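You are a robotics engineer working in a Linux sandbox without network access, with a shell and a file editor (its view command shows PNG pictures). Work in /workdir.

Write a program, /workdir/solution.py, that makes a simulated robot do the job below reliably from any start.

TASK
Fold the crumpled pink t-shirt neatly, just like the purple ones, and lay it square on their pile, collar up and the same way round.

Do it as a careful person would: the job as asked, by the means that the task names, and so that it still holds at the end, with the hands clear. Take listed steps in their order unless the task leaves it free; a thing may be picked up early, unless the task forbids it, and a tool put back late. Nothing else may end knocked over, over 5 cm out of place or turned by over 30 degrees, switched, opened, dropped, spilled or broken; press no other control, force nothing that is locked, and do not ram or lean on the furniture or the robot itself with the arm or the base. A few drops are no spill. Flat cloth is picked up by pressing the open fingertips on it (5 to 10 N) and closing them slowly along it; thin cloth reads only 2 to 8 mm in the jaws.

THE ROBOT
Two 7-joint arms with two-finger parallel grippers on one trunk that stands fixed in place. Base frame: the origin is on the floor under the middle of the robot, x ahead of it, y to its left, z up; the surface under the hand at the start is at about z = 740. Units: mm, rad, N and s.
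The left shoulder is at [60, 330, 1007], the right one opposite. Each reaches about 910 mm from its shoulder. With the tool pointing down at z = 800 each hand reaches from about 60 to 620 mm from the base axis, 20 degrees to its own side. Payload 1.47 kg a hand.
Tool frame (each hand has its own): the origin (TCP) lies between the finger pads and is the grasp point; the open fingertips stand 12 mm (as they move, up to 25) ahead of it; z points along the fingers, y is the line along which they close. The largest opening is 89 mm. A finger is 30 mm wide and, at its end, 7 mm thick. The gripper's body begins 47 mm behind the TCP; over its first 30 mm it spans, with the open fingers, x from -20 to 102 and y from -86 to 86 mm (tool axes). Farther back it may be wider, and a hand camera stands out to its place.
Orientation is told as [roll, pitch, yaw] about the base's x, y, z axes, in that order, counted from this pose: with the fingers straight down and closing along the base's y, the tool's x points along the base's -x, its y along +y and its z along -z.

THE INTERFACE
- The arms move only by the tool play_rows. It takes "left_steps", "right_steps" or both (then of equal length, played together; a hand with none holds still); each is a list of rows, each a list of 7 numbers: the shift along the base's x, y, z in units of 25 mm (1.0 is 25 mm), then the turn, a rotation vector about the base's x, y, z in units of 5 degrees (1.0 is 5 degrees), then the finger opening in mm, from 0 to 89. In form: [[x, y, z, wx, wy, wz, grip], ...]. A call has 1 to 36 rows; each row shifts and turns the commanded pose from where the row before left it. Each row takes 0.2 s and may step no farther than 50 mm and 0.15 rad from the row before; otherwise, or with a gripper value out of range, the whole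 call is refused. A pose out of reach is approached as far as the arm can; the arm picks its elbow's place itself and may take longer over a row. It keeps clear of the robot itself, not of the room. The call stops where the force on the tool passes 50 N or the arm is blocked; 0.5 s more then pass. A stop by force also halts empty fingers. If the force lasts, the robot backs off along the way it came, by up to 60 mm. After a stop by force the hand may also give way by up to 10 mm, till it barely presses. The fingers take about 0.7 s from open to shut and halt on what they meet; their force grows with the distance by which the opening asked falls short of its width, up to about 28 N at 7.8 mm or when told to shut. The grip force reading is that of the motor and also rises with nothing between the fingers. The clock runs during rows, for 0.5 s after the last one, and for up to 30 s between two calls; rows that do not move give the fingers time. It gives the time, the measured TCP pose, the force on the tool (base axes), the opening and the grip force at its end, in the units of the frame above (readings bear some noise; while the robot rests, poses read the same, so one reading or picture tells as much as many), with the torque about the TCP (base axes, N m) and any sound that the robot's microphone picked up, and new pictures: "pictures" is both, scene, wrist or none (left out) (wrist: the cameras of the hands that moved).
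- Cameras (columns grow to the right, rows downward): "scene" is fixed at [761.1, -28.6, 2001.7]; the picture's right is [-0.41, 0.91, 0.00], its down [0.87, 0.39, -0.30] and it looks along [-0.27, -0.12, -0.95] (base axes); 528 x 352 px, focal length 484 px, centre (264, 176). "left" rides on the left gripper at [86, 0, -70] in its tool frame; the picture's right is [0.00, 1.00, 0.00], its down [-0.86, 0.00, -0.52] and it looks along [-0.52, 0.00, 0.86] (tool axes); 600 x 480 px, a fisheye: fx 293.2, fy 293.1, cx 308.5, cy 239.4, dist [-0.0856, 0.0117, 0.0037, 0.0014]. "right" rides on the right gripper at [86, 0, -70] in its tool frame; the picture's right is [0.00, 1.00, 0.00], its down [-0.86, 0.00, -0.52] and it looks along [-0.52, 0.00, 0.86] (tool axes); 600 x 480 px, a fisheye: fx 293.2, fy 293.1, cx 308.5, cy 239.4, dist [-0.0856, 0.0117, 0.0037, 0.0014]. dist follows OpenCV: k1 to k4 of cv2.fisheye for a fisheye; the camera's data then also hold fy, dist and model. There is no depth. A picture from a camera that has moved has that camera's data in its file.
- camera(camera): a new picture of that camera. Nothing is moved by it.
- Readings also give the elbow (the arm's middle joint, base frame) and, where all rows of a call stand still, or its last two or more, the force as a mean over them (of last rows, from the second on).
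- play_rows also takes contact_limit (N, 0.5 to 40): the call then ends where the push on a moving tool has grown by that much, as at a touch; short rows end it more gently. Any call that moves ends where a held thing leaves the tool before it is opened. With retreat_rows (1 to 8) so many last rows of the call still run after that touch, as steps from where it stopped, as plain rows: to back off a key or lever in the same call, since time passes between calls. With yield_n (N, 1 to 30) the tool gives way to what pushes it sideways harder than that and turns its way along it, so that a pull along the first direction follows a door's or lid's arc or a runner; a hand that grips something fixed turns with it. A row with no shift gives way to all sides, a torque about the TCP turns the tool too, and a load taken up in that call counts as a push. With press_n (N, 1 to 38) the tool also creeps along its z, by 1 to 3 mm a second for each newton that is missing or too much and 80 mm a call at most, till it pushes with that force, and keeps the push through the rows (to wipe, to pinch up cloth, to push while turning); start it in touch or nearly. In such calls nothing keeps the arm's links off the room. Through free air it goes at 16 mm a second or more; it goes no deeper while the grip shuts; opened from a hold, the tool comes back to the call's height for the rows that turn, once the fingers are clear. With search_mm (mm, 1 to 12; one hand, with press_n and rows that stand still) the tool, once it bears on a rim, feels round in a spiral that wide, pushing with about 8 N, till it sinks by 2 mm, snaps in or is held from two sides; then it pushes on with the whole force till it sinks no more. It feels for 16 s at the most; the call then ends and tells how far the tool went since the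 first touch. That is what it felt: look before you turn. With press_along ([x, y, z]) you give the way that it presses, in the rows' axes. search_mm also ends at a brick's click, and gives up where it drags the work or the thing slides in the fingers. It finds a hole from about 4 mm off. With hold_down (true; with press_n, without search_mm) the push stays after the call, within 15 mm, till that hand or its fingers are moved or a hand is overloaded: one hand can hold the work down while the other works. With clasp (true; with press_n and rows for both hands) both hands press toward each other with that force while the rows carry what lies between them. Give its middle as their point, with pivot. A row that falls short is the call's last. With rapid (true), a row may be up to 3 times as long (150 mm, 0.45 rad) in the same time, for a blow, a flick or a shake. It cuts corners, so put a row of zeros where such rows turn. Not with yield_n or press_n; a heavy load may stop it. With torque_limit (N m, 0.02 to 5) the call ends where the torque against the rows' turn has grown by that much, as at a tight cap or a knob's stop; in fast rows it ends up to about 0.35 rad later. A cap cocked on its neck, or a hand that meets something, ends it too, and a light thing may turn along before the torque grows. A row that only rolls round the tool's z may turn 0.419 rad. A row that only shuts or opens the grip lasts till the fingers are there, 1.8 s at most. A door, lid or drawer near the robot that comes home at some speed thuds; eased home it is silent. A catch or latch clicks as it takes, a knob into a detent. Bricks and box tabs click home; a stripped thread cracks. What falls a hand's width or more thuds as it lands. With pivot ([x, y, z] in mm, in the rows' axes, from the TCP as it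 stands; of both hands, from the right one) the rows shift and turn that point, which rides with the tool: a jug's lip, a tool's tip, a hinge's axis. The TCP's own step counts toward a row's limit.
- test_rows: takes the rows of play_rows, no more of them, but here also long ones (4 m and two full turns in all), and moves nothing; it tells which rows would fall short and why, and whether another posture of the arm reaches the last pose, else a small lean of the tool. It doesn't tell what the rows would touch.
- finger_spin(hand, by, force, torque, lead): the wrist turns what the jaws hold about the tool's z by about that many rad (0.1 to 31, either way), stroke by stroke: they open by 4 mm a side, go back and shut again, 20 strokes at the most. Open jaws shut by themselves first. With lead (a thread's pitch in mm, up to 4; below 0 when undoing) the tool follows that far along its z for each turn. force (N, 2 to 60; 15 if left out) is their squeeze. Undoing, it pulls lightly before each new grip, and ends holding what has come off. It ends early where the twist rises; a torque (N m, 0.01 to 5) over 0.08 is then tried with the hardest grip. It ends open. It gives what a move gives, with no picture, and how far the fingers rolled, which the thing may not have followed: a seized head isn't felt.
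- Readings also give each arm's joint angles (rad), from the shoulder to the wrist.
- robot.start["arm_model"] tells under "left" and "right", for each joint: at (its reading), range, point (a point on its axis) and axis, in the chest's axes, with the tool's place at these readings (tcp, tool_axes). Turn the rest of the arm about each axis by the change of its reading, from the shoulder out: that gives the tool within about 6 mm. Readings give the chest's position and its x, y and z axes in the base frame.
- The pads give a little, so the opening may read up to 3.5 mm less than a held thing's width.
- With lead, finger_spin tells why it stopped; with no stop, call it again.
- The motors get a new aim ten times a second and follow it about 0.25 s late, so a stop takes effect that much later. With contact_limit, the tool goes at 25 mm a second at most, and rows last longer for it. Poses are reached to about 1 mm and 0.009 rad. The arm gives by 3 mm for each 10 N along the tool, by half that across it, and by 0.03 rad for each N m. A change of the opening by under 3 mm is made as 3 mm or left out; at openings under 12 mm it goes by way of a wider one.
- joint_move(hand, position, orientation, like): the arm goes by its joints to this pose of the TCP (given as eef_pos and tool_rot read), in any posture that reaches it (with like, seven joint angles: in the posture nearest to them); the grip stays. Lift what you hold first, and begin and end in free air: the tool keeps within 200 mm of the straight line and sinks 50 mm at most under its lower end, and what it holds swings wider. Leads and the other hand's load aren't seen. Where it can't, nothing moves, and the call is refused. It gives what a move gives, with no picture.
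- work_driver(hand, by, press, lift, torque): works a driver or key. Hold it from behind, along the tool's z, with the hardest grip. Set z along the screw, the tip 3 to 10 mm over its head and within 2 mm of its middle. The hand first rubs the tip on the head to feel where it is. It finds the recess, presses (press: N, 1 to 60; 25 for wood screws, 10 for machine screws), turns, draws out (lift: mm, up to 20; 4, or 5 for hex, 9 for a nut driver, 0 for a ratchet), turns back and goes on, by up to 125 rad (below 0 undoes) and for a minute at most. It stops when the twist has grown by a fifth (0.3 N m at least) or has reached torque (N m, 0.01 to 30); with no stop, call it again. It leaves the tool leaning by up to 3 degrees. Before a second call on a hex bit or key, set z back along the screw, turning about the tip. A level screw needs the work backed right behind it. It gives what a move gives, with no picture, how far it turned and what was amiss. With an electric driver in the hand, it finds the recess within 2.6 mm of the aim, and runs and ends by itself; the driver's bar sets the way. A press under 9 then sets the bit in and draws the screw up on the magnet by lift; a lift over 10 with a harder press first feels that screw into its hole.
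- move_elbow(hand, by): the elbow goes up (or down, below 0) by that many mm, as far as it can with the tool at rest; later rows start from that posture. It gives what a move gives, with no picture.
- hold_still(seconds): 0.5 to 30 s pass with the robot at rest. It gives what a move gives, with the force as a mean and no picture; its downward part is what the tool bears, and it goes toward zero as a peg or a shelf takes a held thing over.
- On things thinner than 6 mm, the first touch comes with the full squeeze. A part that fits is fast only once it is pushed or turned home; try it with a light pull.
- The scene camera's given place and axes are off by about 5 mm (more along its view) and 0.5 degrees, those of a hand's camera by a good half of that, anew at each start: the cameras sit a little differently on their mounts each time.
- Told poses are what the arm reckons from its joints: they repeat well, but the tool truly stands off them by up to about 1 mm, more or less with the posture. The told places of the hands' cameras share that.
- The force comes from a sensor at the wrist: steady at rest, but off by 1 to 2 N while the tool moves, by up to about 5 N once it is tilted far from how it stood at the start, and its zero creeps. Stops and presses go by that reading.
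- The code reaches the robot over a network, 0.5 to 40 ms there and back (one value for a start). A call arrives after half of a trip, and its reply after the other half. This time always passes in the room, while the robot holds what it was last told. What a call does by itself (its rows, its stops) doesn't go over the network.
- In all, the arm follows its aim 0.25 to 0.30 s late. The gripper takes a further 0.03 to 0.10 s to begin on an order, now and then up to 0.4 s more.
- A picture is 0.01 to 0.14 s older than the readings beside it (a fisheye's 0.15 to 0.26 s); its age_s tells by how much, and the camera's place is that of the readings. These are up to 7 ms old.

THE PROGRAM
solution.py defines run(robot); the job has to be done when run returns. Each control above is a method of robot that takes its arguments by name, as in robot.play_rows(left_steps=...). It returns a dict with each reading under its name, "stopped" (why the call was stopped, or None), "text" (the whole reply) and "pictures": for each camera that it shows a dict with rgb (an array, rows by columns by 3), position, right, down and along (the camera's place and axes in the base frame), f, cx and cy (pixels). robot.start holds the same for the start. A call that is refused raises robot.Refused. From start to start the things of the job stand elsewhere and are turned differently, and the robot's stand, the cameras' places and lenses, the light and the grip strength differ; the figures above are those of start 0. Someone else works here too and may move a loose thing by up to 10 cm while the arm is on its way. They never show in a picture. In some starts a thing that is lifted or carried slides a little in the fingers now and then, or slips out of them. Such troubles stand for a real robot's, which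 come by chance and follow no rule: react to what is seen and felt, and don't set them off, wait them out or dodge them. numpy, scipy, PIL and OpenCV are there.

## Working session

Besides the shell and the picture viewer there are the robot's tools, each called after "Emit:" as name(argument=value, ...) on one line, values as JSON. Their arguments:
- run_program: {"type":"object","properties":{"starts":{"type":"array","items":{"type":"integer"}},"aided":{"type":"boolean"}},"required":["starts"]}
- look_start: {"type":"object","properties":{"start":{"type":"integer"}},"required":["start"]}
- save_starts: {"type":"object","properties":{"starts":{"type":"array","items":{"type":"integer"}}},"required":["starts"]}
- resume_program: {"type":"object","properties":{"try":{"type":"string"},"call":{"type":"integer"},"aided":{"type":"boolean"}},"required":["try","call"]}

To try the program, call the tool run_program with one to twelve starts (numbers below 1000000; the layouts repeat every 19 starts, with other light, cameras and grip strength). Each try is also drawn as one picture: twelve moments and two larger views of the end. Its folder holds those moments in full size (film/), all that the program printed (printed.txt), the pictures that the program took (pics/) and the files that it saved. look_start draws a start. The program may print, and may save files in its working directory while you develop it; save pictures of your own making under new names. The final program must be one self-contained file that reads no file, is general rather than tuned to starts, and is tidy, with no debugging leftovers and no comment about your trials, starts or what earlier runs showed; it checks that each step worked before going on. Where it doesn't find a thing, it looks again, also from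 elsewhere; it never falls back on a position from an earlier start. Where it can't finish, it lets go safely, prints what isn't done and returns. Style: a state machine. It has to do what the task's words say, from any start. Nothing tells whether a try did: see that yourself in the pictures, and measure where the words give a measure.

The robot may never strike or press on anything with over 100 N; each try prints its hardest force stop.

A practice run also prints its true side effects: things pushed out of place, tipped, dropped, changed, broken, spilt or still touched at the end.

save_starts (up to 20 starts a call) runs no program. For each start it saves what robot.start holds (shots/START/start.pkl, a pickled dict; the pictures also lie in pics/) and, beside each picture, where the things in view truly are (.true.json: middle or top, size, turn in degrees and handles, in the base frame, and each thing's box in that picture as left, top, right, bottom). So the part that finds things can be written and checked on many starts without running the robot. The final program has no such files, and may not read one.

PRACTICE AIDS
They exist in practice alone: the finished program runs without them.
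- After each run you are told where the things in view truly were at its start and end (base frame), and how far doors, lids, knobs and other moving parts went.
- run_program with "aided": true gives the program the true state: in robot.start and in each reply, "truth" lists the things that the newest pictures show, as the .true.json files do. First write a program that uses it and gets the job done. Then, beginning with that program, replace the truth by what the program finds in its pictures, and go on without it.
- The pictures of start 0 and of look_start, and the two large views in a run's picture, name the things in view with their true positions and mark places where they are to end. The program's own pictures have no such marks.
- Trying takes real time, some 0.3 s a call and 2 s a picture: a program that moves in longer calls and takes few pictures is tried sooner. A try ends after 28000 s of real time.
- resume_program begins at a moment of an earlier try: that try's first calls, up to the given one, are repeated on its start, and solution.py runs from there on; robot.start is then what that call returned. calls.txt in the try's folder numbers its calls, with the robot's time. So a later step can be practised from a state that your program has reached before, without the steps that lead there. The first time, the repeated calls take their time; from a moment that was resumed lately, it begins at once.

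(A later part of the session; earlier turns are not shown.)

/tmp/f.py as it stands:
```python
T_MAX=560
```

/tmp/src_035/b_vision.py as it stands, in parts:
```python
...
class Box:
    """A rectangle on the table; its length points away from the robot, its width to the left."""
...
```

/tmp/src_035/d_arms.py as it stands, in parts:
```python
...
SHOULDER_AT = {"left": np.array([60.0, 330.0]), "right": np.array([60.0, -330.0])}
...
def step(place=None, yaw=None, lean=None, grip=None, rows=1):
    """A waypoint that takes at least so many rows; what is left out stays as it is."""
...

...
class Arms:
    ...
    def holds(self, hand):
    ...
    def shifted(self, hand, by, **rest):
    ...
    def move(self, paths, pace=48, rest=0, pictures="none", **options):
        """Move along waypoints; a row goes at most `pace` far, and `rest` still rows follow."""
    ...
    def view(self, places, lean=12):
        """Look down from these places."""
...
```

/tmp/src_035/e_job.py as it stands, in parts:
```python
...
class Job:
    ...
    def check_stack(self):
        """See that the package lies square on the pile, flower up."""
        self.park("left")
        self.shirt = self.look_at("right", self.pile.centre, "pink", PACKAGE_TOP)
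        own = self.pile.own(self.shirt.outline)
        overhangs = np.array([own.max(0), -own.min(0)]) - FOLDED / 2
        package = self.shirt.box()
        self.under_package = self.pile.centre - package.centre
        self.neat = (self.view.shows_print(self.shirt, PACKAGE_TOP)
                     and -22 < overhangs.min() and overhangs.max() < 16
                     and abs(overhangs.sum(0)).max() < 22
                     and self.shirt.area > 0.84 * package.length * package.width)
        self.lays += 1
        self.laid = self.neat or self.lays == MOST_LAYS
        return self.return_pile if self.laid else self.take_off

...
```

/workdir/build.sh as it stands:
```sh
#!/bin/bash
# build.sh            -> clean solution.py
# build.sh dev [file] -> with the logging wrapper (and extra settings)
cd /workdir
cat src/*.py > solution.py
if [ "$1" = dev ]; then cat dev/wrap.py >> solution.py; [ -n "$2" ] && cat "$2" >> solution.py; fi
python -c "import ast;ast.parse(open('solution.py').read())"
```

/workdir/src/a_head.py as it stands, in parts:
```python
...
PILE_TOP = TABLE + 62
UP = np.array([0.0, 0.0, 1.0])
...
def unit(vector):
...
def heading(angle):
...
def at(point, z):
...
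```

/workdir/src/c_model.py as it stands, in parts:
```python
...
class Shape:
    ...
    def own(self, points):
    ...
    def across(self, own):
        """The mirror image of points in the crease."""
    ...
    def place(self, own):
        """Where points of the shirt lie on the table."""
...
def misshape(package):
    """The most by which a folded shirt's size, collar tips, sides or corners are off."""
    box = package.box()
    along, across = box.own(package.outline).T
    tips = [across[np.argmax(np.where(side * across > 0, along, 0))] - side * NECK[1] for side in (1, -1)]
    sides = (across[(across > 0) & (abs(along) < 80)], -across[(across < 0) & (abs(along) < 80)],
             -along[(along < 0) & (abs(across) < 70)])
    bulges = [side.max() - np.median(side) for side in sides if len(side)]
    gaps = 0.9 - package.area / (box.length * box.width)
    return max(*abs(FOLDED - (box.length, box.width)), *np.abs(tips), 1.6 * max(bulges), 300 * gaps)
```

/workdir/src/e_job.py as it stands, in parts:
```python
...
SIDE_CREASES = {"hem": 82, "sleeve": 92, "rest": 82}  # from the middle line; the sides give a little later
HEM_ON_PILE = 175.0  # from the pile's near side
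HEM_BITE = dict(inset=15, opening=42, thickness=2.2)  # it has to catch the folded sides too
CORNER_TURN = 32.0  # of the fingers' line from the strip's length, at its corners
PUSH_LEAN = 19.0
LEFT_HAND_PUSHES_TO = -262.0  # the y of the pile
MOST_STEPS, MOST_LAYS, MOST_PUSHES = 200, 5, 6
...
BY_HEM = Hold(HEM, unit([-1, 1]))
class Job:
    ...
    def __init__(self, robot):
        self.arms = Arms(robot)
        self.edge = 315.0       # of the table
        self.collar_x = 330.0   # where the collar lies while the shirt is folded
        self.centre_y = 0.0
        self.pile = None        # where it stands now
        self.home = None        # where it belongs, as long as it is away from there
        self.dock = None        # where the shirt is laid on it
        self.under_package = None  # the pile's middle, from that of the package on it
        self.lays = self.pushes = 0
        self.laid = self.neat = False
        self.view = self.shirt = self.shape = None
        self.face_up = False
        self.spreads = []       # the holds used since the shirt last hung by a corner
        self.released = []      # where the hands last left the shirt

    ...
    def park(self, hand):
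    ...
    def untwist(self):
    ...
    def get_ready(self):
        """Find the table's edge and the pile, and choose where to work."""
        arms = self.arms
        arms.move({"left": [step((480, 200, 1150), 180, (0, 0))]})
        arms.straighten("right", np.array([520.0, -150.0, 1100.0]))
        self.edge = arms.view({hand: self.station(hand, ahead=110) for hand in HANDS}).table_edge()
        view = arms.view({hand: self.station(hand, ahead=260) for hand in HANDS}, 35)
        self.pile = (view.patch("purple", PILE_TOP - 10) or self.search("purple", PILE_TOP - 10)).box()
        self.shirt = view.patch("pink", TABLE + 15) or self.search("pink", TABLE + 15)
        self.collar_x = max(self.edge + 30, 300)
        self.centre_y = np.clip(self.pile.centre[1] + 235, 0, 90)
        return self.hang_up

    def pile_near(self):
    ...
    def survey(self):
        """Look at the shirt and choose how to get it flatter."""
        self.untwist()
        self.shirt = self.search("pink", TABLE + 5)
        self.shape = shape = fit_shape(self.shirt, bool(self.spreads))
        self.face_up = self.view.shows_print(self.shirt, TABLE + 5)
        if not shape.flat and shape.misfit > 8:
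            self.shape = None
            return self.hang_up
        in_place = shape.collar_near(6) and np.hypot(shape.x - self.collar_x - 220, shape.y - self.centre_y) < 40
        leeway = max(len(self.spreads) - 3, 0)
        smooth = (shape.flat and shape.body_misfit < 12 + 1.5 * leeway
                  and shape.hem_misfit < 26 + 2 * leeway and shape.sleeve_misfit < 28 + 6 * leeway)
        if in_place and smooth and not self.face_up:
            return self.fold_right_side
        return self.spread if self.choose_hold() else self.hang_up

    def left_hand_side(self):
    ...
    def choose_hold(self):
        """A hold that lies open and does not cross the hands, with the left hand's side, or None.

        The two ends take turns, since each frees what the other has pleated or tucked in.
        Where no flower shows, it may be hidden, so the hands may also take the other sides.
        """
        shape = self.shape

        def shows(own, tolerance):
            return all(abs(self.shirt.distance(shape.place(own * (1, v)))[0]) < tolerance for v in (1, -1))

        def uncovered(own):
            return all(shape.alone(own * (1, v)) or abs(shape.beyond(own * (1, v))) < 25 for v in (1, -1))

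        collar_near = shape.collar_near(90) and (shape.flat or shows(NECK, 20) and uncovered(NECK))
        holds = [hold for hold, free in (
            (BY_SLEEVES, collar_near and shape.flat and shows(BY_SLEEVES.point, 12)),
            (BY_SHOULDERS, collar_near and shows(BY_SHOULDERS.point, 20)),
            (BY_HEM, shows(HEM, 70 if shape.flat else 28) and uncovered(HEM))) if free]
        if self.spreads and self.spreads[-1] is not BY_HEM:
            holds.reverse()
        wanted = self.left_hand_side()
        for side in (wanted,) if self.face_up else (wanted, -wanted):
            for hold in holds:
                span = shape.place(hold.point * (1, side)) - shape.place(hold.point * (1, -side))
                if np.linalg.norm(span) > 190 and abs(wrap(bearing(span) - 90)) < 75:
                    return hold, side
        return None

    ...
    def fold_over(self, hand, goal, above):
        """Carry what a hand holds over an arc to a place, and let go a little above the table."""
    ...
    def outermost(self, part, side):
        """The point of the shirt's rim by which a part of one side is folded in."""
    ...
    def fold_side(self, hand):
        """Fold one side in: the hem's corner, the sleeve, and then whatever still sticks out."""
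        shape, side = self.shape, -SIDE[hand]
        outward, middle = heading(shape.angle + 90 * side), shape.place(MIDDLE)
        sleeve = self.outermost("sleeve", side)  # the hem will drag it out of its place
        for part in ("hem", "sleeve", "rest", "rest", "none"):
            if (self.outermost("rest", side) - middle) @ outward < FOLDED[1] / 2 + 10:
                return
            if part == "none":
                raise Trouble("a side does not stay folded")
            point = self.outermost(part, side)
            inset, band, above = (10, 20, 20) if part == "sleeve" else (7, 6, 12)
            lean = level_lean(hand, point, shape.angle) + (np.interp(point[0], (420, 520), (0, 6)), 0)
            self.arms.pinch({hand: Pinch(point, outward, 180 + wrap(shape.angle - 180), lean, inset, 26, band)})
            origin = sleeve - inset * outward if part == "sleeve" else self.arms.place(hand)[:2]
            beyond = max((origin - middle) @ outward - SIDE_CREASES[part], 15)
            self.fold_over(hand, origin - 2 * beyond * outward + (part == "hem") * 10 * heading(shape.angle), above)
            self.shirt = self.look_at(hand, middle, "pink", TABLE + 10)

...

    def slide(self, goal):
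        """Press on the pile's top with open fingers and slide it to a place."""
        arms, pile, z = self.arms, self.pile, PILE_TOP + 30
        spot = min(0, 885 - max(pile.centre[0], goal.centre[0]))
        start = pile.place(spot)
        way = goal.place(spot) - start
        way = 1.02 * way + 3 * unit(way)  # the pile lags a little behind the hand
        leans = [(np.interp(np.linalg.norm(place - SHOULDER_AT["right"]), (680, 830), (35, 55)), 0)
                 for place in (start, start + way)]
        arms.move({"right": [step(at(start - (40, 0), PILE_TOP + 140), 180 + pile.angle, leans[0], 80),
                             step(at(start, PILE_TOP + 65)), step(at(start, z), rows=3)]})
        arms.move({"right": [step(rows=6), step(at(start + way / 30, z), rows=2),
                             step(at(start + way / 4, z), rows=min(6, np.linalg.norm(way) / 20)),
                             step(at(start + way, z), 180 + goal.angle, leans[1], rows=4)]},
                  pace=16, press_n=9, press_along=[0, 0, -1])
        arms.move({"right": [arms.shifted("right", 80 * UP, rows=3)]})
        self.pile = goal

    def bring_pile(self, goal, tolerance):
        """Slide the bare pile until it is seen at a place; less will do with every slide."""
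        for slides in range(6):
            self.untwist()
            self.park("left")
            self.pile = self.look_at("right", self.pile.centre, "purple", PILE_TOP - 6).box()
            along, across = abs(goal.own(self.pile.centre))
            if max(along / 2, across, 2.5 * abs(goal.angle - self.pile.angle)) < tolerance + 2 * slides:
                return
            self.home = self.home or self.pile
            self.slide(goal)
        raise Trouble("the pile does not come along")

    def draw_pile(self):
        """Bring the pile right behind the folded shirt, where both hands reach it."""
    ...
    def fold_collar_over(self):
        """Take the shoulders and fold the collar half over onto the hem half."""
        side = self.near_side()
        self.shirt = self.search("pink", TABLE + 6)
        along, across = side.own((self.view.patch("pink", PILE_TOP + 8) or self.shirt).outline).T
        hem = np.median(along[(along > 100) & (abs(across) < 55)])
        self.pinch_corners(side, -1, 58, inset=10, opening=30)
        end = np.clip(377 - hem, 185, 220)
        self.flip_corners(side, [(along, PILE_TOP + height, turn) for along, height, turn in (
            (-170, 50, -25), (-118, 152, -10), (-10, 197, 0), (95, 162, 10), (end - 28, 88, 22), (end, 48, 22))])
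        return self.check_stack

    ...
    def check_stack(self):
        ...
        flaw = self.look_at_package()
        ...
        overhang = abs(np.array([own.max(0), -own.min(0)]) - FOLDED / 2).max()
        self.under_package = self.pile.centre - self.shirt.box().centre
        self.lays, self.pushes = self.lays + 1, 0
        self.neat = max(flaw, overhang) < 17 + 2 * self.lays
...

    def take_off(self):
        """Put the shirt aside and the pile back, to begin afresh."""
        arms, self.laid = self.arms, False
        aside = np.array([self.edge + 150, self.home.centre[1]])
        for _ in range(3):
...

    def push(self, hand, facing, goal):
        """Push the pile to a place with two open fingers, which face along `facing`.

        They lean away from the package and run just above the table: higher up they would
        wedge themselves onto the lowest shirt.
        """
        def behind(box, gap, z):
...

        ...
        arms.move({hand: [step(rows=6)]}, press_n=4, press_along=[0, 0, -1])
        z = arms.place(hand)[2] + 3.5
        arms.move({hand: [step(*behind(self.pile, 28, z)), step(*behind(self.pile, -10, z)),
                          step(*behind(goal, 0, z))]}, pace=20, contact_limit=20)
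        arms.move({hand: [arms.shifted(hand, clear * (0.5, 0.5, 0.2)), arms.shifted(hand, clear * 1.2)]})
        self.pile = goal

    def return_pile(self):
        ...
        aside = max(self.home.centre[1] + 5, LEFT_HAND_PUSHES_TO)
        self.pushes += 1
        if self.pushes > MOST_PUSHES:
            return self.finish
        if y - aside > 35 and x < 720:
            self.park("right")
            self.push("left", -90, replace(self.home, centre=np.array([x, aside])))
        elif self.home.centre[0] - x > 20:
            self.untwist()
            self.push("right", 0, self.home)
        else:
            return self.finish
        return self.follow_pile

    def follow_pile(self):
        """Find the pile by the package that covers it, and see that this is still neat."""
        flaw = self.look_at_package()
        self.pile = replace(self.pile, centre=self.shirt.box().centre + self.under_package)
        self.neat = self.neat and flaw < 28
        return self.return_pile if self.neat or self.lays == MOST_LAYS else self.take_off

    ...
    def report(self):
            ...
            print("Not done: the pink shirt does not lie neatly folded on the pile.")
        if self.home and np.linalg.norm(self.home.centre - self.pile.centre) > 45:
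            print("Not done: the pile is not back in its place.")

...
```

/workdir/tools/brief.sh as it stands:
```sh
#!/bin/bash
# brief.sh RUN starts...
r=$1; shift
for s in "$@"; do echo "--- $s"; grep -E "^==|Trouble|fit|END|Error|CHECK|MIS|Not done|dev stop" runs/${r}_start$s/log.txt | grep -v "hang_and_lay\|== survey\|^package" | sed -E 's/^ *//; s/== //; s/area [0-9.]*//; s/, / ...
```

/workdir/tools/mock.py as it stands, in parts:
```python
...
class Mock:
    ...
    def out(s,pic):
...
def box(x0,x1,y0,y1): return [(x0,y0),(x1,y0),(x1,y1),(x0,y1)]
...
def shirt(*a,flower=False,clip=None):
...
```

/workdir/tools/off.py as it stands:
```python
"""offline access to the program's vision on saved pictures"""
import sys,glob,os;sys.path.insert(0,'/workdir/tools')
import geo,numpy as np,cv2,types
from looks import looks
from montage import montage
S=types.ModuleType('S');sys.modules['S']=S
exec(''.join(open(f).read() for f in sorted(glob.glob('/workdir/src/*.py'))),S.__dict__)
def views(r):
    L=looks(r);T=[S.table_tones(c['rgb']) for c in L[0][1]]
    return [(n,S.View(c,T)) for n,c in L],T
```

```bash
cd /workdir && cp -r src /tmp/src_036 && python - <<'EOF'
def rep(a,b):
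    global s
    assert s.count(a)==1,(s.count(a),a)
    s=s.replace(a,b)
def between(a,b,new):
    global s
    i=s.index(a);j=s.index(b,i)
    s=s[:i]+new+s[j:]
p='src/c_model.py';s=open(p).read()
between('    sides = (across[(across > 0)','    gaps =','''    body = (along > 18 - box.length / 2) & (along < 55)
    sides = across[body & (across > 0)], across[body & (across < 0)], along[(along < 0) & (abs(across) < 70)]
    crooked = max(np.ptp(side) if len(side) else np.inf for side in sides)
''')
rep("1.6 * max(bulges)","1.4 * crooked")
open(p,'w').write(s)

p='src/e_job.py';s=open(p).read()
rep('''HEM_ON_PILE = 175.0  # from the pile's near side
''','''SIDE_SLANTS = {"hem": 10, "sleeve": 18, "rest": 0}    # how far toward the collar each part is folded
SHOULDER_CREASE = np.array([402.0, 98.0])
HEM_ON_PILE = 164.0  # from the pile's near side
''')
rep('''        self.centre_y = np.clip(self.pile.centre[1] + 235, 0, 90)
''','''        beside_hem = self.pile_near() < self.collar_x + 460
        self.centre_y = np.clip(self.pile.centre[1] + (285 if beside_hem else 235), 0, 90)
''')
rep('''        leeway = max(len(self.spreads) - 3, 0)
        smooth = (shape.flat and shape.body_misfit < 12 + 1.5 * leeway
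                  and shape.hem_misfit < 26 + 2 * leeway and shape.sleeve_misfit < 28 + 6 * leeway)
        if in_place and smooth and not self.face_up:
            return self.fold_right_side
        return self.spread if self.choose_hold() else self.hang_up
''','''        leeway = max(len(self.spreads) - 4, 0)
        self.body_smooth = (shape.flat and not self.face_up and shape.body_misfit < 12 + 1.5 * leeway
                            and shape.hem_misfit < 26 + 2 * leeway)
        if in_place and self.body_smooth and shape.sleeve_misfit < 28 + 4 * leeway:
            return self.fold_right_side
        return self.spread if self.choose_hold() else self.hang_up
''')
rep('''        self.face_up = False
''','''        self.face_up = self.body_smooth = False
''')
rep('''        The two ends take turns, since each frees what the other has pleated or tucked in.
''','''        The two ends take turns, since each frees what the other has pleated or tucked in;
        a smooth body gives the collar's end a second turn, which sets the sleeves out.
''')
rep('''        if self.spreads and self.spreads[-1] is not BY_HEM:
            holds.reverse()
''','''        turns = 2 if self.body_smooth else 1
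        if len(self.spreads) >= turns and all(hold is not BY_HEM for hold in self.spreads[-turns:]):
            holds.reverse()
''')
rep('''            origin = sleeve - inset * outward if part == "sleeve" else self.arms.place(hand)[:2]
            beyond = max((origin - middle) @ outward - SIDE_CREASES[part], 15)
            self.fold_over(hand, origin - 2 * beyond * outward + (part == "hem") * 10 * heading(shape.angle), above)
''','''            held = self.arms.place(hand)[:2]
            origin = sleeve - inset * outward if part == "sleeve" else held
            beyond = max((origin - middle) @ outward - SIDE_CREASES[part], 15)
            goal = origin - 2 * beyond * outward + SIDE_SLANTS[part] * heading(shape.angle)
            if part == "sleeve":  # the shoulder's seam has to fold at its crease, whichever point is held
                goal = crease + unit(goal - crease) * np.linalg.norm(held - crease)
            self.fold_over(hand, goal, above)
''')
rep('''        sleeve = self.outermost("sleeve", side)  # the hem will drag it out of its place
''','''        crease = shape.place(SHOULDER_CREASE * (1, side))
        sleeve = self.outermost("sleeve", side)  # the hem will drag it out of its place
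''')
rep("end = np.clip(377 - hem, 185, 220)","end = np.clip(377 - hem, 195, 228)")
between('    def slide(self, goal):','    def bring_pile(','''    def slide(self, goal):
        """Press on the pile's top with open fingers and slide it to a place, or toward it.

        Far out the hand only reaches its near half, by which it must go straight. It follows
        a turn of the hand only while it slides, so a short way takes a detour.
        """
        arms, pile, z = self.arms, self.pile, PILE_TOP + 30
        far = max(pile, goal, key=lambda box: box.centre[0])
        if far.centre[0] > PRESS_REACH + 20 and abs(goal.centre[1] - pile.centre[1]) > 30:
            goal = replace(far, centre=far.place(PRESS_REACH - 5 - far.centre[0]))
        spot = min(0, PRESS_REACH - max(pile.centre[0], goal.centre[0]))
        start = pile.place(spot)
        way = goal.place(spot) - start
        way = 1.02 * way + 3 * unit(way)  # the pile lags a little behind the hand
        detour = np.clip(5 * abs(goal.angle - pile.angle) - np.linalg.norm(way) / 2, 0, 70)
        via = way / 2 + (detour * np.sign(800 - start[0]), 0)

        def pressing(shift, share, **rest):
            distance = np.linalg.norm(start + shift - SHOULDER_AT["right"])
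            return step(at(start + shift, z), 180 + pile.angle + share * (goal.angle - pile.angle),
                        (np.interp(distance, (680, 830), (35, 55)), 0), 80, **rest)

        arms.move({"right": [pressing(0, 0) + np.r_[shift, np.zeros(5)]
                             for shift in ((-40, 0, 110), (0, 0, 35))] + [pressing(0, 0, rows=3)]})
        arms.move({"right": [step(rows=6), pressing(via / 15, 0, rows=2),
                             pressing(via / 2, 0.1, rows=min(6, np.linalg.norm(via) / 10)),
                             pressing(via, 0.5, rows=2), pressing(way, 1, rows=4)]},
                  pace=16, press_n=9, press_along=[0, 0, -1])
        arms.move({"right": [arms.shifted("right", 80 * UP, rows=3)]})
        self.pile = goal

''')
rep('''PUSH_LEAN = 19.0
''','''PRESS_REACH = 885.0  # the farthest x at which the right hand presses on the pile
PUSH_LEAN = 19.0
''')
rep("for slides in range(6):","for slides in range(7):")
rep("< tolerance + 2 * slides:","< tolerance + 1.5 * slides:")
rep('''        z = arms.place(hand)[2] + 3.5
        arms.move({hand: [step(*behind(self.pile, 28, z)), step(*behind(self.pile, -10, z)),
                          step(*behind(goal, 0, z))]}, pace=20, contact_limit=20)
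''','''        z = arms.place(hand)[2]
        arms.move({hand: [step(*behind(self.pile, -10, z)), step(*behind(goal, 0, z))]},
                  pace=10, press_n=4, press_along=[0, 0, -1], contact_limit=20)
''')
rep("They lean away from the package and run just above the table:","They lean away from the package and keep in touch with the table:")
rep('''        self.under_package = self.pile.centre - self.shirt.box().centre
''','''        package = self.shirt.box()
        self.under_package = replace(self.pile, centre=package.own(self.pile.centre),
                                     angle=self.pile.angle - package.angle)
''')
rep("# the pile's middle, from that of the package on it","# the pile, in the axes of the package on it")
rep('''        self.pile = replace(self.pile, centre=self.shirt.box().centre + self.under_package)
''','''        package, under = self.shirt.box(), self.under_package
        self.pile = replace(under, centre=package.place(*under.centre), angle=package.angle + under.angle)
''')
between('        self.pushes += 1\n','    def follow_pile','''        self.pushes += 1
        if self.pushes <= MOST_PUSHES and y - aside > 35 and x < 740:
            self.park("right")
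            self.push("left", -90, replace(self.home, centre=np.array([x, aside])))
        elif self.pushes <= MOST_PUSHES and self.home.centre[0] - x > 20:
            self.untwist()
            self.push("right", 0, self.home)
        else:
            return self.finish if self.pile_at_home() or self.lays == MOST_LAYS else self.take_off
        return self.follow_pile

    def pile_at_home(self):
        home = self.home or self.pile
        return np.linalg.norm(home.centre - self.pile.centre) < 38 and abs(home.angle - self.pile.angle) < 20

''')
rep("if self.home and np.linalg.norm(self.home.centre - self.pile.centre) > 45:","if self.pile and not self.pile_at_home():")
rep("arms, self.laid = self.arms, False\n","arms = self.arms\n        self.laid = self.neat = False\n")
open(p,'w').write(s)
EOF
cat > /tmp/s1.py <<'EOF'
def FIRST(job):
    A=np.array
    job.pile=Box(A([617.,56]),0,224,182);job.home=Box(A([900.,-150]),0,224,178);job.under_package=Box(A([10.,7]),0,224,182);job.centre_y=48
    job.edge=218;job.collar_x=300;job.neat=job.laid=True;job.lays=1
    job.arms.view({'right':(450,-100,1150)})
    return job.return_pile
STOP_AT=('take_off','let_go')
EOF
./build.sh dev && python tools/mock.py | grep -E "^==|Trouble|Error|END|line" | tr '\n' ' ' | cut -c1-900;  ./build.sh dev /tmp/s1.py
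```

```text
== get_ready == hang_up == stretch == hang_and_lay [700  40] -1 305  == survey == spread == hang_and_lay [786.  38.] -1 427.0  0 == survey == spread == hang_and_lay [389.  38.] 1 394.0  35 == survey == fold_right_side == fold_left_side == turn_hem_back == draw_pile Trouble: no purple t-shirt is in sight == give_up Trouble: no purple t-shirt is in sight END t 229.79999999999984 real 7 edge 316.0 collar 346.0 cy 38.0 
```

Emit:
resume_program(try="031_start22", call=110, aided=true)

```text
start 22: the program ran to its end; ended at 329 s after 15 calls; force stops 0; side effects: tee pile was pushed out of place; picture: runs/037_start22/film.png
truly, at the start (base frame, mm): pink t-shirt middle [554.0, -276.0, 772.0], its own corners (two of the hem, then the upper outer ends) [[520.0, -313.0, 741.0], [548.0, -254.0, 741.0], [572.0, -191.0, 741.0], [563.0, -351.0, 741.0]], the middle of its top edge [568.0, -235.0, 779.0], 18% lying open
truly, at the end (base frame, mm): pink t-shirt middle [875.0, -159.0, 819.0], its own corners (two of the hem, then the upper outer ends) [[947.0, -118.0, 810.0], [923.0, -234.0, 812.0], [871.0, -200.0, 814.0], [865.0, -125.0, 814.0]], the middle of its top edge [992.0, -186.0, 804.0], 28% lying open
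```

```bash
cd /workdir; sed -E 's/\.0//g; s/, /,/g; s/T \[.*\]\] neck/neck/; s/ e\[[^]]*\] q\[[^]]*\]//g' runs/037_start22/log.txt | cut -c1-220
```

```text
#1 t=279.7 n=5 dt=1.9 real=3 PIC R[450,-101,1150,180,12,0] F[-0.3,0.1,-0.2] w88.7
    neck [711,27,804] open 0.28 top 846 corners [[506,136,820],[503,-35,810],[710,-41,810],[709,132,812]]
    P [([628,54,792],-90),([623,56,771],-87)]
== return_pile
#2 t=281.1 n=4 dt=1.4 real=1  R[451,-261,1220,180,0,0] F[0.2,0.1,0.1] w88.7
#3 t=286.1 n=18 dt=5 real=4  L[617,198,771,270,0,-19] F[0.5,-0.3,-0.5] w70
#4 t=287.9 n=6 dt=1.8 real=2  L[617,198,762,270,0,-19] F[0.3,-0.5,3.1] w70.4
#5 t=297.5 n=24 dt=9.6 real=80  L[617,-29,763,270,0,-19] F[-0.2,4,5.1] w68.8
#6 t=299.7 n=4 dt=2.2 real=6  L[616,16,892,270,0,-19] F[0.5,-0.4,-0.2] w70.7
== follow_pile
#7 t=303.4 n=12 dt=3.7 real=3  L[451,358,1220,180,0,0] F[0.7,-0.6,-0.2] w71.3
#8 t=305 n=5 dt=1.6 real=3 PIC R[552,-145,1188,180,14,0] F[0.1,0,-0.5] w88.7
    neck [711,-180,804] open 0.28 top 846 corners [[496,-228,809],[703,-249,809],[714,-75,812],[512,-56,819]]
    P [([628,-144,792],-94),([621,-145,771],-92),([624,-144,750],-93)]
   box [ 606.8 -149.2] -3 230 190 fill 0.89
   MIS 24 size 230 190 tips [-24,-14] fill 89
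   box [ 606.8 -149.2] -3 230 190 fill 0.89
== return_pile
#9 t=308.1 n=12 dt=3.1 real=3  R[454,-134,771,177,19,-1] F[0.2,0,0.2] w70.4
#10 t=309.9 n=6 dt=1.8 real=2  R[455,-135,762,177,19,-1] F[-0.6,-0.1,3.2] w70.4
#11 t=322.9 n=32 dt=13 real=102  R[765,-150,763,180,19,0] F[-2,-0.5,2.6] w70.4
#12 t=324.4 n=4 dt=1.5 real=6  R[717,-148,894,180,19,0] F[-0.1,0.2,0] w70
== follow_pile
#13 t=325.2 n=1 dt=0.8 real=1  L[450,359,1220,180,0,0] F[0.4,-0.3,-0.3] w70.7
#14 t=327.1 n=6 dt=1.9 real=3 PIC R[760,-150,1099,180,30,0] F[0.2,0.7,0.2] w88.4
    neck [992,-186,804] open 0.28 top 846 corners [[778,-237,811],[986,-255,809],[994,-80,812],[792,-66,820]]
    P [([905,-151,792],-93),([898,-152,771],-91),([901,-150,750],-91)]
   box [ 886.3 -157.8] -3 227 191 fill 0.89
   MIS 21 size 227 191 tips [-21,-16] fill 89
   box [ 886.3 -157.8] -3 227 191 fill 0.89
== return_pile
== finish
#15 t=329.4 n=8 dt=2.3 real=2  R[450,-262,1221,180,1,0] F[0.2,0.1,0.1] w88.4
END t 329.4 real 219 edge 218 collar 300 cy 48
```

```bash
cd /workdir && echo "T_MAX=640" > /tmp/f.py; ./build.sh dev /tmp/f.py
```

```text
(no output)
```

Emit:
run_program(starts=[74,68,70,72,73,71,60,62,57,59,61,65], aided=true)

```text
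start 74: the program ran to its end; ended at 553 s after 208 calls; force stops 0; side effects: none; picture: runs/038_start74/film.png
truly, at the start (base frame, mm): pink t-shirt middle [683.0, -120.0, 772.0], its own corners (two of the hem, then the upper outer ends) [[685.0, -170.0, 741.0], [664.0, -109.0, 741.0], [636.0, -47.0, 741.0], [742.0, -167.0, 741.0]], the middle of its top edge [665.0, -81.0, 779.0], 19% lying open
truly, at the end (base frame, mm): pink t-shirt middle [925.0, -147.0, 818.0], its own corners (two of the hem, then the upper outer ends) [[945.0, -109.0, 808.0], [943.0, -167.0, 809.0], [916.0, -154.0, 824.0], [921.0, -62.0, 815.0]], the middle of its top edge [1041.0, -141.0, 804.0], 27% lying open

start 68: the program ran to its end; ended at 850 s after 345 calls; force stops 0; side effects: none; picture: runs/038_start68/film.png
truly, at the start (base frame, mm): pink t-shirt middle [618.0, -203.0, 772.0], its own corners (two of the hem, then the upper outer ends) [[587.0, -242.0, 741.0], [611.0, -182.0, 741.0], [629.0, -117.0, 741.0], [633.0, -277.0, 741.0]], the middle of its top edge [629.0, -161.0, 779.0], 19% lying open
truly, at the end (base frame, mm): pink t-shirt middle [921.0, -138.0, 817.0], its own corners (two of the hem, then the upper outer ends) [[976.0, -93.0, 810.0], [971.0, -154.0, 813.0], [922.0, -126.0, 822.0], [931.0, -58.0, 812.0]], the middle of its top edge [1040.0, -139.0, 804.0], 29% lying open

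start 70: the program ran to its end; ended at 723 s after 288 calls; force stops 0; side effects: none; picture: runs/038_start70/film.png
truly, at the start (base frame, mm): pink t-shirt middle [593.0, -144.0, 772.0], its own corners (two of the hem, then the upper outer ends) [[570.0, -188.0, 741.0], [582.0, -124.0, 741.0], [589.0, -57.0, 741.0], [621.0, -213.0, 741.0]], the middle of its top edge [597.0, -100.0, 779.0], 18% lying open
truly, at the end (base frame, mm): pink t-shirt middle [820.0, -182.0, 816.0], its own corners (two of the hem, then the upper outer ends) [[877.0, -179.0, 818.0], [851.0, -200.0, 810.0], [869.0, -130.0, 829.0], [786.0, -104.0, 814.0]], the middle of its top edge [931.0, -202.0, 804.0], 26% lying open

start 72: the program ran to its end; ended at 368 s after 142 calls; force stops 0; side effects: none; picture: runs/038_start72/film.png
truly, at the start (base frame, mm): pink t-shirt middle [568.0, -331.0, 772.0], its own corners (two of the hem, then the upper outer ends) [[570.0, -380.0, 741.0], [549.0, -319.0, 741.0], [521.0, -257.0, 741.0], [627.0, -377.0, 741.0]], the middle of its top edge [550.0, -291.0, 779.0], 19% lying open
truly, at the end (base frame, mm): pink t-shirt middle [835.0, -238.0, 818.0], its own corners (two of the hem, then the upper outer ends) [[871.0, -207.0, 817.0], [887.0, -252.0, 814.0], [884.0, -194.0, 834.0], [840.0, -170.0, 815.0]], the middle of its top edge [950.0, -258.0, 796.0], 27% lying open

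start 73: the program ran to its end; ended at 727 s after 303 calls; force stops 0; side effects: tee pile was pushed out of place; picture: runs/038_start73/film.png
truly, at the start (base frame, mm): pink t-shirt middle [574.0, -363.0, 772.0], its own corners (two of the hem, then the upper outer ends) [[552.0, -407.0, 741.0], [563.0, -343.0, 741.0], [568.0, -276.0, 741.0], [604.0, -432.0, 741.0]], the middle of its top edge [577.0, -319.0, 779.0], 19% lying open
truly, at the end (base frame, mm): pink t-shirt middle [610.0, -263.0, 817.0], its own corners (two of the hem, then the upper outer ends) [[661.0, -236.0, 814.0], [654.0, -292.0, 812.0], [646.0, -224.0, 829.0], [577.0, -219.0, 822.0]], the middle of its top edge [728.0, -272.0, 804.0], 28% lying open; folded purple t-shirt middle [620.0, -246.0, 792.0], turned -93.0 degrees; folded purple t-shirt middle [632.0, -262.0, 750.0], turned -93.0 degrees

start 71: the program ran to its end; ended at 651 s after 264 calls; force stops 0; side effects: none; picture: runs/038_start71/film.png
truly, at the start (base frame, mm): pink t-shirt middle [671.0, -324.0, 772.0], its own corners (two of the hem, then the upper outer ends) [[665.0, -373.0, 741.0], [654.0, -309.0, 741.0], [638.0, -244.0, 741.0], [722.0, -380.0, 741.0]], the middle of its top edge [660.0, -282.0, 779.0], 18% lying open
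truly, at the end (base frame, mm): pink t-shirt middle [583.0, -7.0, 745.0], its own corners (two of the hem, then the upper outer ends) [[799.0, 150.0, 742.0], [798.0, -150.0, 747.0], [485.0, -178.0, 741.0], [512.0, 178.0, 741.0]], the middle of its top edge [385.0, -7.0, 742.0], 92% lying open

start 60: the program ran to its end; ended at 651 s after 263 calls; force stops 0; side effects: none; picture: runs/038_start60/film.png
truly, at the start (base frame, mm): pink t-shirt middle [554.0, -276.0, 772.0], its own corners (two of the hem, then the upper outer ends) [[520.0, -313.0, 741.0], [548.0, -254.0, 741.0], [572.0, -191.0, 741.0], [563.0, -351.0, 741.0]], the middle of its top edge [568.0, -235.0, 779.0], 18% lying open
truly, at the end (base frame, mm): pink t-shirt middle [537.0, 89.0, 745.0], its own corners (two of the hem, then the upper outer ends) [[754.0, 236.0, 752.0], [747.0, -56.0, 746.0], [426.0, -136.0, 745.0], [427.0, 323.0, 749.0]], the middle of its top edge [371.0, 91.0, 742.0], 92% lying open

start 62: the program ran to its end; ended at 717 s after 276 calls; force stops 0; side effects: none; picture: runs/038_start62/film.png
truly, at the start (base frame, mm): pink t-shirt middle [601.0, -268.0, 772.0], its own corners (two of the hem, then the upper outer ends) [[591.0, -317.0, 741.0], [585.0, -252.0, 741.0], [573.0, -186.0, 741.0], [648.0, -327.0, 741.0]], the middle of its top edge [592.0, -226.0, 779.0], 19% lying open
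truly, at the end (base frame, mm): pink t-shirt middle [833.0, -193.0, 818.0], its own corners (two of the hem, then the upper outer ends) [[875.0, -177.0, 819.0], [888.0, -195.0, 823.0], [854.0, -156.0, 843.0], [839.0, -157.0, 816.0]], the middle of its top edge [951.0, -207.0, 804.0], 27% lying open

start 57: the program ran to its end; ended at 329 s after 130 calls; force stops 0; side effects: tee pile was pushed out of place; picture: runs/038_start57/film.png
truly, at the start (base frame, mm): pink t-shirt middle [659.0, -185.0, 772.0], its own corners (two of the hem, then the upper outer ends) [[641.0, -232.0, 741.0], [646.0, -167.0, 741.0], [645.0, -100.0, 741.0], [695.0, -251.0, 741.0]], the middle of its top edge [658.0, -142.0, 779.0], 19% lying open
truly, at the end (base frame, mm): pink t-shirt middle [416.0, 96.0, 754.0], its own corners (two of the hem, then the upper outer ends) [[286.0, 130.0, 742.0], [308.0, 37.0, 745.0], [408.0, 159.0, 747.0], [408.0, 43.0, 756.0]], the middle of its top edge [327.0, 86.0, 742.0], 25% lying open; folded purple t-shirt middle [647.0, 94.0, 792.0], turned -90.0 degrees; folded purple t-shirt middle [653.0, 88.0, 771.0], turned -89.0 degrees; folded purple t-shirt middle [656.0, 92.0, 750.0], turned -91.0 degrees

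start 59: the program ran to its end; ended at 499 s after 194 calls; force stops 0; side effects: none; picture: runs/038_start59/film.png
truly, at the start (base frame, mm): pink t-shirt middle [669.0, -164.0, 773.0], its own corners (two of the hem, then the upper outer ends) [[656.0, -212.0, 741.0], [655.0, -147.0, 741.0], [647.0, -80.0, 741.0], [711.0, -227.0, 741.0]], the middle of its top edge [664.0, -121.0, 779.0], 19% lying open
truly, at the end (base frame, mm): pink t-shirt middle [928.0, -179.0, 818.0], its own corners (two of the hem, then the upper outer ends) [[976.0, -178.0, 811.0], [981.0, -195.0, 816.0], [948.0, -121.0, 824.0], [932.0, -138.0, 818.0]], the middle of its top edge [1037.0, -197.0, 804.0], 26% lying open

start 61: the program ran to its end; ended at 497 s after 192 calls; force stops 0; side effects: none; picture: runs/038_start61/film.png
truly, at the start (base frame, mm): pink t-shirt middle [613.0, -184.0, 772.0], its own corners (two of the hem, then the upper outer ends) [[609.0, -234.0, 741.0], [596.0, -170.0, 741.0], [576.0, -105.0, 741.0], [666.0, -237.0, 741.0]], the middle of its top edge [600.0, -143.0, 779.0], 18% lying open
truly, at the end (base frame, mm): pink t-shirt middle [875.0, -187.0, 816.0], its own corners (two of the hem, then the upper outer ends) [[927.0, -166.0, 818.0], [934.0, -200.0, 812.0], [884.0, -186.0, 807.0], [861.0, -101.0, 812.0]], the middle of its top edge [992.0, -198.0, 805.0], 29% lying open

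start 65: the program ran to its end; ended at 847 s after 335 calls; force stops 0; side effects: none; picture: runs/038_start65/film.png
truly, at the start (base frame, mm): pink t-shirt middle [608.0, -112.0, 772.0], its own corners (two of the hem, then the upper outer ends) [[611.0, -162.0, 741.0], [589.0, -100.0, 741.0], [560.0, -39.0, 741.0], [668.0, -157.0, 741.0]], the middle of its top edge [589.0, -73.0, 779.0], 19% lying open
truly, at the end (base frame, mm): pink t-shirt middle [869.0, -141.0, 815.0], its own corners (two of the hem, then the upper outer ends) [[911.0, -121.0, 809.0], [931.0, -175.0, 814.0], [870.0, -117.0, 827.0], [872.0, -69.0, 812.0]], the middle of its top edge [982.0, -152.0, 804.0], 28% lying open
```

```bash
cd /workdir; tools/brief.sh 038 74 68 70 72 73 71 60 62 57 59 61 65 | sed 's/fold_right_side|fold_left_side|turn_hem_back|draw_pile|lay_hem_on_pile|fold_collar_over|check_stack/FOLD/g; s/return_pile|follow_pile/push/g' | cut -c1-1500; python tools/strip.py 038 74,68,70,72,73,71,60,62,57,59,61,65; python tools/packs.py 038 74,68,70,72,73,71,60,62,57,59,61,65
```

```text
--- 74
get_ready|hang_up|stretch|[226,134,28,4,19,21,24] |spread|[180 flat 13,99,73,92] |spread|[180 flat 15,86,62,78] |spread|[181 flat 15,82,59,77] |spread|[182 flat 15,74,60,78] |spread|[183 flat 14,77,63,81] |spread|[169 flat 13,18,64,99] |spread|[182 flat 5,14,6,56] |spread|[183 flat 4,9,6,57] |spread|[182 flat 3,8,6,59] |spread|[180 flat 5,12,7,52] |spread|[183 flat 3,8,5,57] |spread|[181 flat 3,11,9,51] |FOLD|MIS 17 size 226 188 tips [1,11] fill 89|CHECK  [[10,-8],[-12,8]] neat True|push|MIS 14 size 224 186 tips [1,13] fill 90|push|MIS 14 size 221 187 tips [-4,8] fill 90|return_pile|finish|END t 553 real 2685 edge 314 collar 344 cy 90|

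--- 68
get_ready|hang_up|stretch|[236,119,66,3,32,10,12] |spread|[175 flat 7,17,18,62] |spread|[182 flat 4,9,5,63] |spread|[180 flat 3,7,8,56] |spread|[181 flat 3,8,9,56] |spread|[181 flat 4,10,7,57] |spread|[180 flat 3,6,5,54] |spread|[182 flat 3,7,6,55] |spread|[180 flat 5,13,5,60] |spread|[182 flat 3,13,5,32] |FOLD|MIS 26 size 230 214 tips [-10,-3] fill 86|CHECK  [[8,10],[-8,16]] neat False|take_off|[358,281,-14,16,22,288,261] |hang_up|stretch|[238,121,10,4,18,36,51] |hang_up|stretch|[216,142,54,2,7,11,20] |spread|[179 flat 6,14,9,65] |spread|[182 flat 5,12,6,73] |spread|[180 flat 2,13,9,26] |FOLD|MIS 14 size 231 193 tips [-11,-5] fill 90|CHECK  [[11,4],[-7,0]] neat True|push|MIS 12 size 229 195 tips [-10,-2] fill 90|push|MIS 14 size 226 192 tips [-8,2] fill 91|return_pile|finish|END t 849 real 3589 edge 318 collar 348 cy 90|

--- 70
get_ready|hang_up|stretch|[230,131,49,3,36,23,19] |spread|[178 flat 6,12,10,66] |spread|[182 flat 6,7,9,68] |spread|[180 flat 4,6,19,42] |spread|[182 flat 2,4,9,12] |FOLD|MIS 20 size 230 200 tips [-14,-10] fill 89|CHECK  [[-1,3],[2,8]] neat False|take_off|[254,262,5,14,17,253,216] |hang_up|stretch|[221,139,65,2,9,4,34] |hang_up|stretch|[218,139,72,3,14,9,19] |spread|[183 flat 5,11,8,53] |spread|[182 flat 2,8,7,15] |FOLD|MIS 13 size 228 182 tips [-11,-5] fill 90|CHECK  [[-5,-3],[2,-1]] neat True|push|MIS 15 size 225 183 tips [-15,-9] fill 90|push|MIS 14 size 220 183 tips [-14,-10] fill 91|return_pile|finish|END t 722 real 3121 edge 216 collar 300 cy 90|

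--- 72
get_ready|hang_up|stretch|[229,131,62,3,43,26,12] |spread|[183 flat 5,23,6,76] |spread|[182 flat 4,15,8,61] |spread|[180 flat 5,8,13,49] |spread|[180 flat 2,6,7,12] |FOLD|MIS 16 size 234 187 tips [-11,-7] fill 90|CHECK  [[18,-1],[-16,0]] neat True|push|MIS 15 size 234 187 tips [-10,-5] fill 89|push|MIS 14 size 230 187 tips [-12,-8] fill 88|return_pile|finish|END t 367 real 1714 edge 218 collar 300 cy 49|

--- 73
get_ready|hang_up|stretch|[315,43,-13,3,13,10,18] |spread|[167 flat 11,6,55,53] |spread|[181 flat 7,9,31,39] |spread|[183 flat 3,6,10,25] |FOLD|MIS 169 size 244 184 tips [-2,6] fill 72|CHECK  [[19,-6],[-5,1]] neat False|take_off|[293,274,2,14,24,279,232] |hang_up|stretch|[147,211,33,4,48,35,18] |hang_up|stretch|[292,69,54,2,16,10,10] |spread|[177 flat 14,19,54,64] |hang_up|stretch|[310,51,-35,2,15,8,10] |spread|[178 flat 5,13,11,44] |spread|[181 flat 3,14,11,23] |FOLD|MIS 21 size 225 204 tips [-12,-6] fill 87|CHECK  [[3,6],[-7,8]] neat True|push|MIS 24 size 223 203 tips [-15,-9] fill 87|return_pile|Trouble: stopped in row 3 (right hand): the force on the tool changed by as much as was asked|let_go|dev stop|END t 726 real 3112 edge 218 collar 300 cy 0|

--- 71
get_ready|hang_up|stretch|[351,2,99,3,16,23,37] |spread|[176 flat 5,23,12,62] |spread|[179 flat 6,8,35,59] |spread|[181 flat 4,9,8,56] |spread|[180 flat 4,8,5,64] |spread|[179 flat 4,4,4,74] |spread|[181 flat 3,5,5,43] |spread|[180 flat 3,13,5,42] |spread|[180 flat 2,5,7,16] |FOLD|MIS 28 size 230 202 tips [-19,-15] fill 87|CHECK  [[11,7],[-11,5]] neat False|take_off|[191,274,0,13,24,241,191] |hang_up|stretch|[121,228,19,9,142,86,51] |hang_up|stretch|[218,140,73,2,11,9,21] |spread|[181 flat 3,8,8,38] |spread|[182 flat 2,5,8,48] |spread|[180 flat 4,6,5,48] |spread|dev stop|END t 651 real 3003 edge 320 collar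 350 cy 0|

--- 60
get_ready|hang_up|stretch|[357 flat 5,22,23,20] |spread|[193 flat 12,41,58,108] |spread|[172 flat 6,14,14,68] |spread|[180 flat 9,6,50,75] |spread|[180 flat 4,13,9,59] |spread|[179 flat 3,12,8,61] |spread|[180 flat 5,13,11,61] |spread|[179 flat 4,11,8,61] |spread|[179 flat 4,12,9,61] |spread|[177 flat 4,9,7,56] |spread|[181 flat 2,10,9,10] |FOLD|MIS 24 size 222 164 tips [-19,-6] fill 89|CHECK  [[-3,-13],[-5,-11]] neat False|take_off|[308,272,-1,12,8,271,237] |hang_up|stretch|[238,125,15,4,12,21,32] |hang_up|stretch|[356,2,64,1,6,7,10] |spread|[179 flat 5,8,42,12] |spread|dev stop|END t 651 real 3068 edge 224 collar 300 cy 90|

--- 62
get_ready|hang_up|stretch|[358 flat 7,29,20,13] |spread|[190 flat 6,48,20,52] |spread|[181 flat 3,7,8,41] |spread|[179 flat 3,6,10,27] |FOLD|MIS 20 size 221 203 tips [-20,20] fill 88|CHECK  [[4,16],[-13,-2]] neat False|take_off|[115,85,-3,14,18,257,211] |hang_up|stretch|[216,142,57,2,5,11,29] |spread|[179 flat 6,9,19,86] |spread|[179 flat 5,14,8,53] |spread|[182 flat 3,10,7,33] |spread|[181 flat 1,9,7,12] |FOLD|MIS 15 size 232 182 tips [-15,-5] fill 91|CHECK  [[4,-7],[-2,-1]] neat True|push|MIS 17 size 226 178 tips [-17,-11] fill 93|push|MIS 25 size 226 178 tips [-15,-25] fill 92|return_pile|finish|END t 716 real 3076 edge 218 collar 300 cy 90|

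--- 57
get_ready|hang_up|stretch|[226,132,41,2,19,6,22] |spread|[182 flat 4,15,11,50] |spread|[181 flat 4,15,9,53] |spread|[181 flat 4,6,16,51] |spread|[182 flat 4,10,5,48] |spread|[179 flat 3,12,6,52] |spread|[180 flat 3,14,10,42] |spread|[180 flat 2,11,7,11] |fold_right_side|fold_left_side|turn_hem_back|draw_pile|Trouble: stopped in row 9 (right hand): the arm was blocked (forearm on something outside)|let_go|Trouble: stopped in row 5 (right hand): the arm was blocked (forearm on something outside)|let_go|Trouble: stopped in row 5 (right hand): the arm was blocked|let_go|Trouble: stopped in row 5 (right hand): the arm was blocked|let_go|take_off|Trouble: stopped in row 3 (right hand): the arm was blocked (forearm on something outside)|let_go|dev stop|END t 328 real 1682 edge 268 collar 300 cy 90|

--- 59
get_ready|hang_up|stretch|[355,15,144,4,13,26,19] |spread|[182 flat 5,20,14,55] |spread|[179 flat 4,8,14,39] |spread|[179 flat 5,12,5,48] |spread|[180 flat 4,5,6,48] |spread|[181 flat 3,6,6,43] |spread|[179 flat 5,7,8,50] |spread|[182 flat 3,5,6,37] |FOLD|MIS 18 size 231 184 tips [-18,1] fill 88|CHECK  [[8,7],[-7,-12]] neat True|push|MIS 17 size 227 184 tips [-15,-1] fill 88|push|MIS 20 size 230 184 tips [-14,1] fill 88|return_pile|finish|END t 498 real 2289 edge 320 collar 350 cy 43|

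--- 61
get_ready|hang_up|stretch|[225,135,38,2,4,28,19] |spread|[180 flat 12,72,52,66] |spread|[171 flat 12,44,40,90] |spread|[185 flat 11,39,31,84] |spread|[182 flat 5,12,23,67] |spread|[181 flat 8,11,30,68] |spread|[181 flat 3,6,7,58] |spread|[180 flat 4,7,9,52] |spread|[180 flat 7,10,27,56] |spread|[181 flat 4,8,10,49] |spread|[180 flat 4,9,12,47] |FOLD|MIS 13 size 224 201 tips [-7,3] fill 89|CHECK  [[1,5],[-8,6]] neat True|push|MIS 14 size 221 202 tips [-11,-5] fill 89|push|MIS 11 size 223 199 tips [-9,-3] fill 89|return_pile|finish|END t 496 real 2597 edge 270 collar 300 cy 49|

--- 65
get_ready|hang_up|stretch|[210,146,-10,4,17,18,25] |hang_up|stretch|[353,5,61,3,17,24,19] |spread|[180 flat 6,13,34,23] |hang_up|stretch|[220,136,62,3,7,7,25] |spread|[178 flat 5,12,7,51] |spread|[182 flat 5,10,7,57] |spread|[180 flat 8,8,47,46] |spread|[182 flat 2,3,4,22] |FOLD|MIS 21 size 238 184 tips [-3,21] fill 86|CHECK  [[22,9],[-15,-14]] neat False|take_off|[198,86,-3,14,15,229,190] |hang_up|stretch|[303,59,9,10,40,59,83] |hang_up|stretch|[304,58,28,2,28,17,7] |hang_up|stretch|[224,134,70,2,10,15,9] |spread|[181 flat 3,16,10,9] |FOLD|MIS 14 size 224 194 tips [-7,-5] fill 89|CHECK  [[-10,1],[5,5]] neat True|push|MIS 17 size 224 192 tips [-12,-12] fill 90|push|MIS 15 size 222 193 tips [-15,-9] fill 91|return_pile|finish|END t 847 real 3649 edge 270 collar 300 cy 90|

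74 sl 52 R [68, 75, 83, 82, 84, 81] L [82, 80, 78, 77, 80, 83] tips [50, -48] len -4 422 | pack [173, 176, 184, 172, 166] 226
68 sl 32 R [74, 89, 99, 96, 96, 93] L [82, 86, 85, 82, 82, 81] tips [60, -40] len -11 416 | pack [211, 204, 200, 194, 188] 230
68 sl 27 R [73, 79, 83, 85, 86, 88] L [73, 73, 77, 77, 82, 86] tips [58, -42] len -11 419 | pack [180, 188, 190, 182, 174] 231
70 sl 12 R [67, 67, 75, 75, 77, 73] L [75, 75, 81, 79, 81, 86] tips [53, -47] len -15 418 | pack [180, 198, 198, 186, 176] 230
70 sl 15 R [55, 64, 72, 76, 79, 85] L [81, 83, 81, 79, 79, 82] tips [57, -43] len -10 417 | pack [172, 176, 178, 172, 170] 228
72 sl 12 R [65, 70, 64, 72, 78, 83] L [75, 76, 76, 74, 80, 89] tips [55, -43] len -2 420 | pack [178, 181, 182, 174, 173] 234
73 sl 25 R [65, 72, 79, 79, 82, 80] L [64, 66, 76, 80, 85, 86] tips [53, -42] len -9 422 | pack [180, 180, 106, 176, 166] 244
73 sl 23 R [73, 85, 89, 89, 90, 85] L [79, 81, 81, 81, 84, 84] tips [50, -44] len -8 422 | pack [195, 199, 195, 187, 178] 225
71 sl 16 R [79, 80, 82, 82, 79, 76] L [75, 72, 74, 76, 79, 80] tips [52, 0] len -8 426 | pack [188, 200, 200, 184, 160] 230
60 sl 10 R [38, 46, 60, 61, 68, 64] L [80, 84, 82, 83, 82, 84] tips [60, -42] len -14 412 | pack [159, 160, 159, 157, 155] 222
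62 sl 28 R [68, 73, 79, 81, 88, 85] L [82, 91, 91, 87, 84, 75] tips [52, -42] len -11 419 | pack [198, 196, 192, 190, 172] 221
62 sl 12 R [71, 74, 79, 82, 81, 75] L [71, 67, 71, 74, 77, 83] tips [56, -44] len -11 417 | pack [180, 174, 176, 176, 164] 232
57 sl 11 R [65, 66, 72, 75, 79, 79] L [75, 76, 78, 81, 85, 83] tips [55, -41] len -21 420
59 sl 37 R [64, 74, 81, 83, 88, 90] L [69, 72, 73, 70, 66, 60] tips [74, -25] len -1 436 | pack [179, 178, 177, 169, 160] 231
61 sl 48 R [68, 73, 75, 82, 85, 88] L [80, 88, 83, 84, 87, 86] tips [53, -43] len -0 420 | pack [192, 192, 198, 192, 184] 224
65 sl 22 R [71, 76, 81, 82, 83, 80] L [71, 80, 78, 74, 74, 78] tips [53, -47] len -12 418 | pack [180, 176, 172, 164, 156] 238
65 sl  9 R [73, 88, 92, 90, 91, 88] L [73, 79, 75, 74, 81, 85] tips [61, -41] len -11 418 | pack [188, 190, 186, 180, 172] 224
mean R [67. 74. 79. 81. 83. 82.] L [76. 78. 79. 78. 80. 82.] pack [183. 186. 181. 178. 170.]
```

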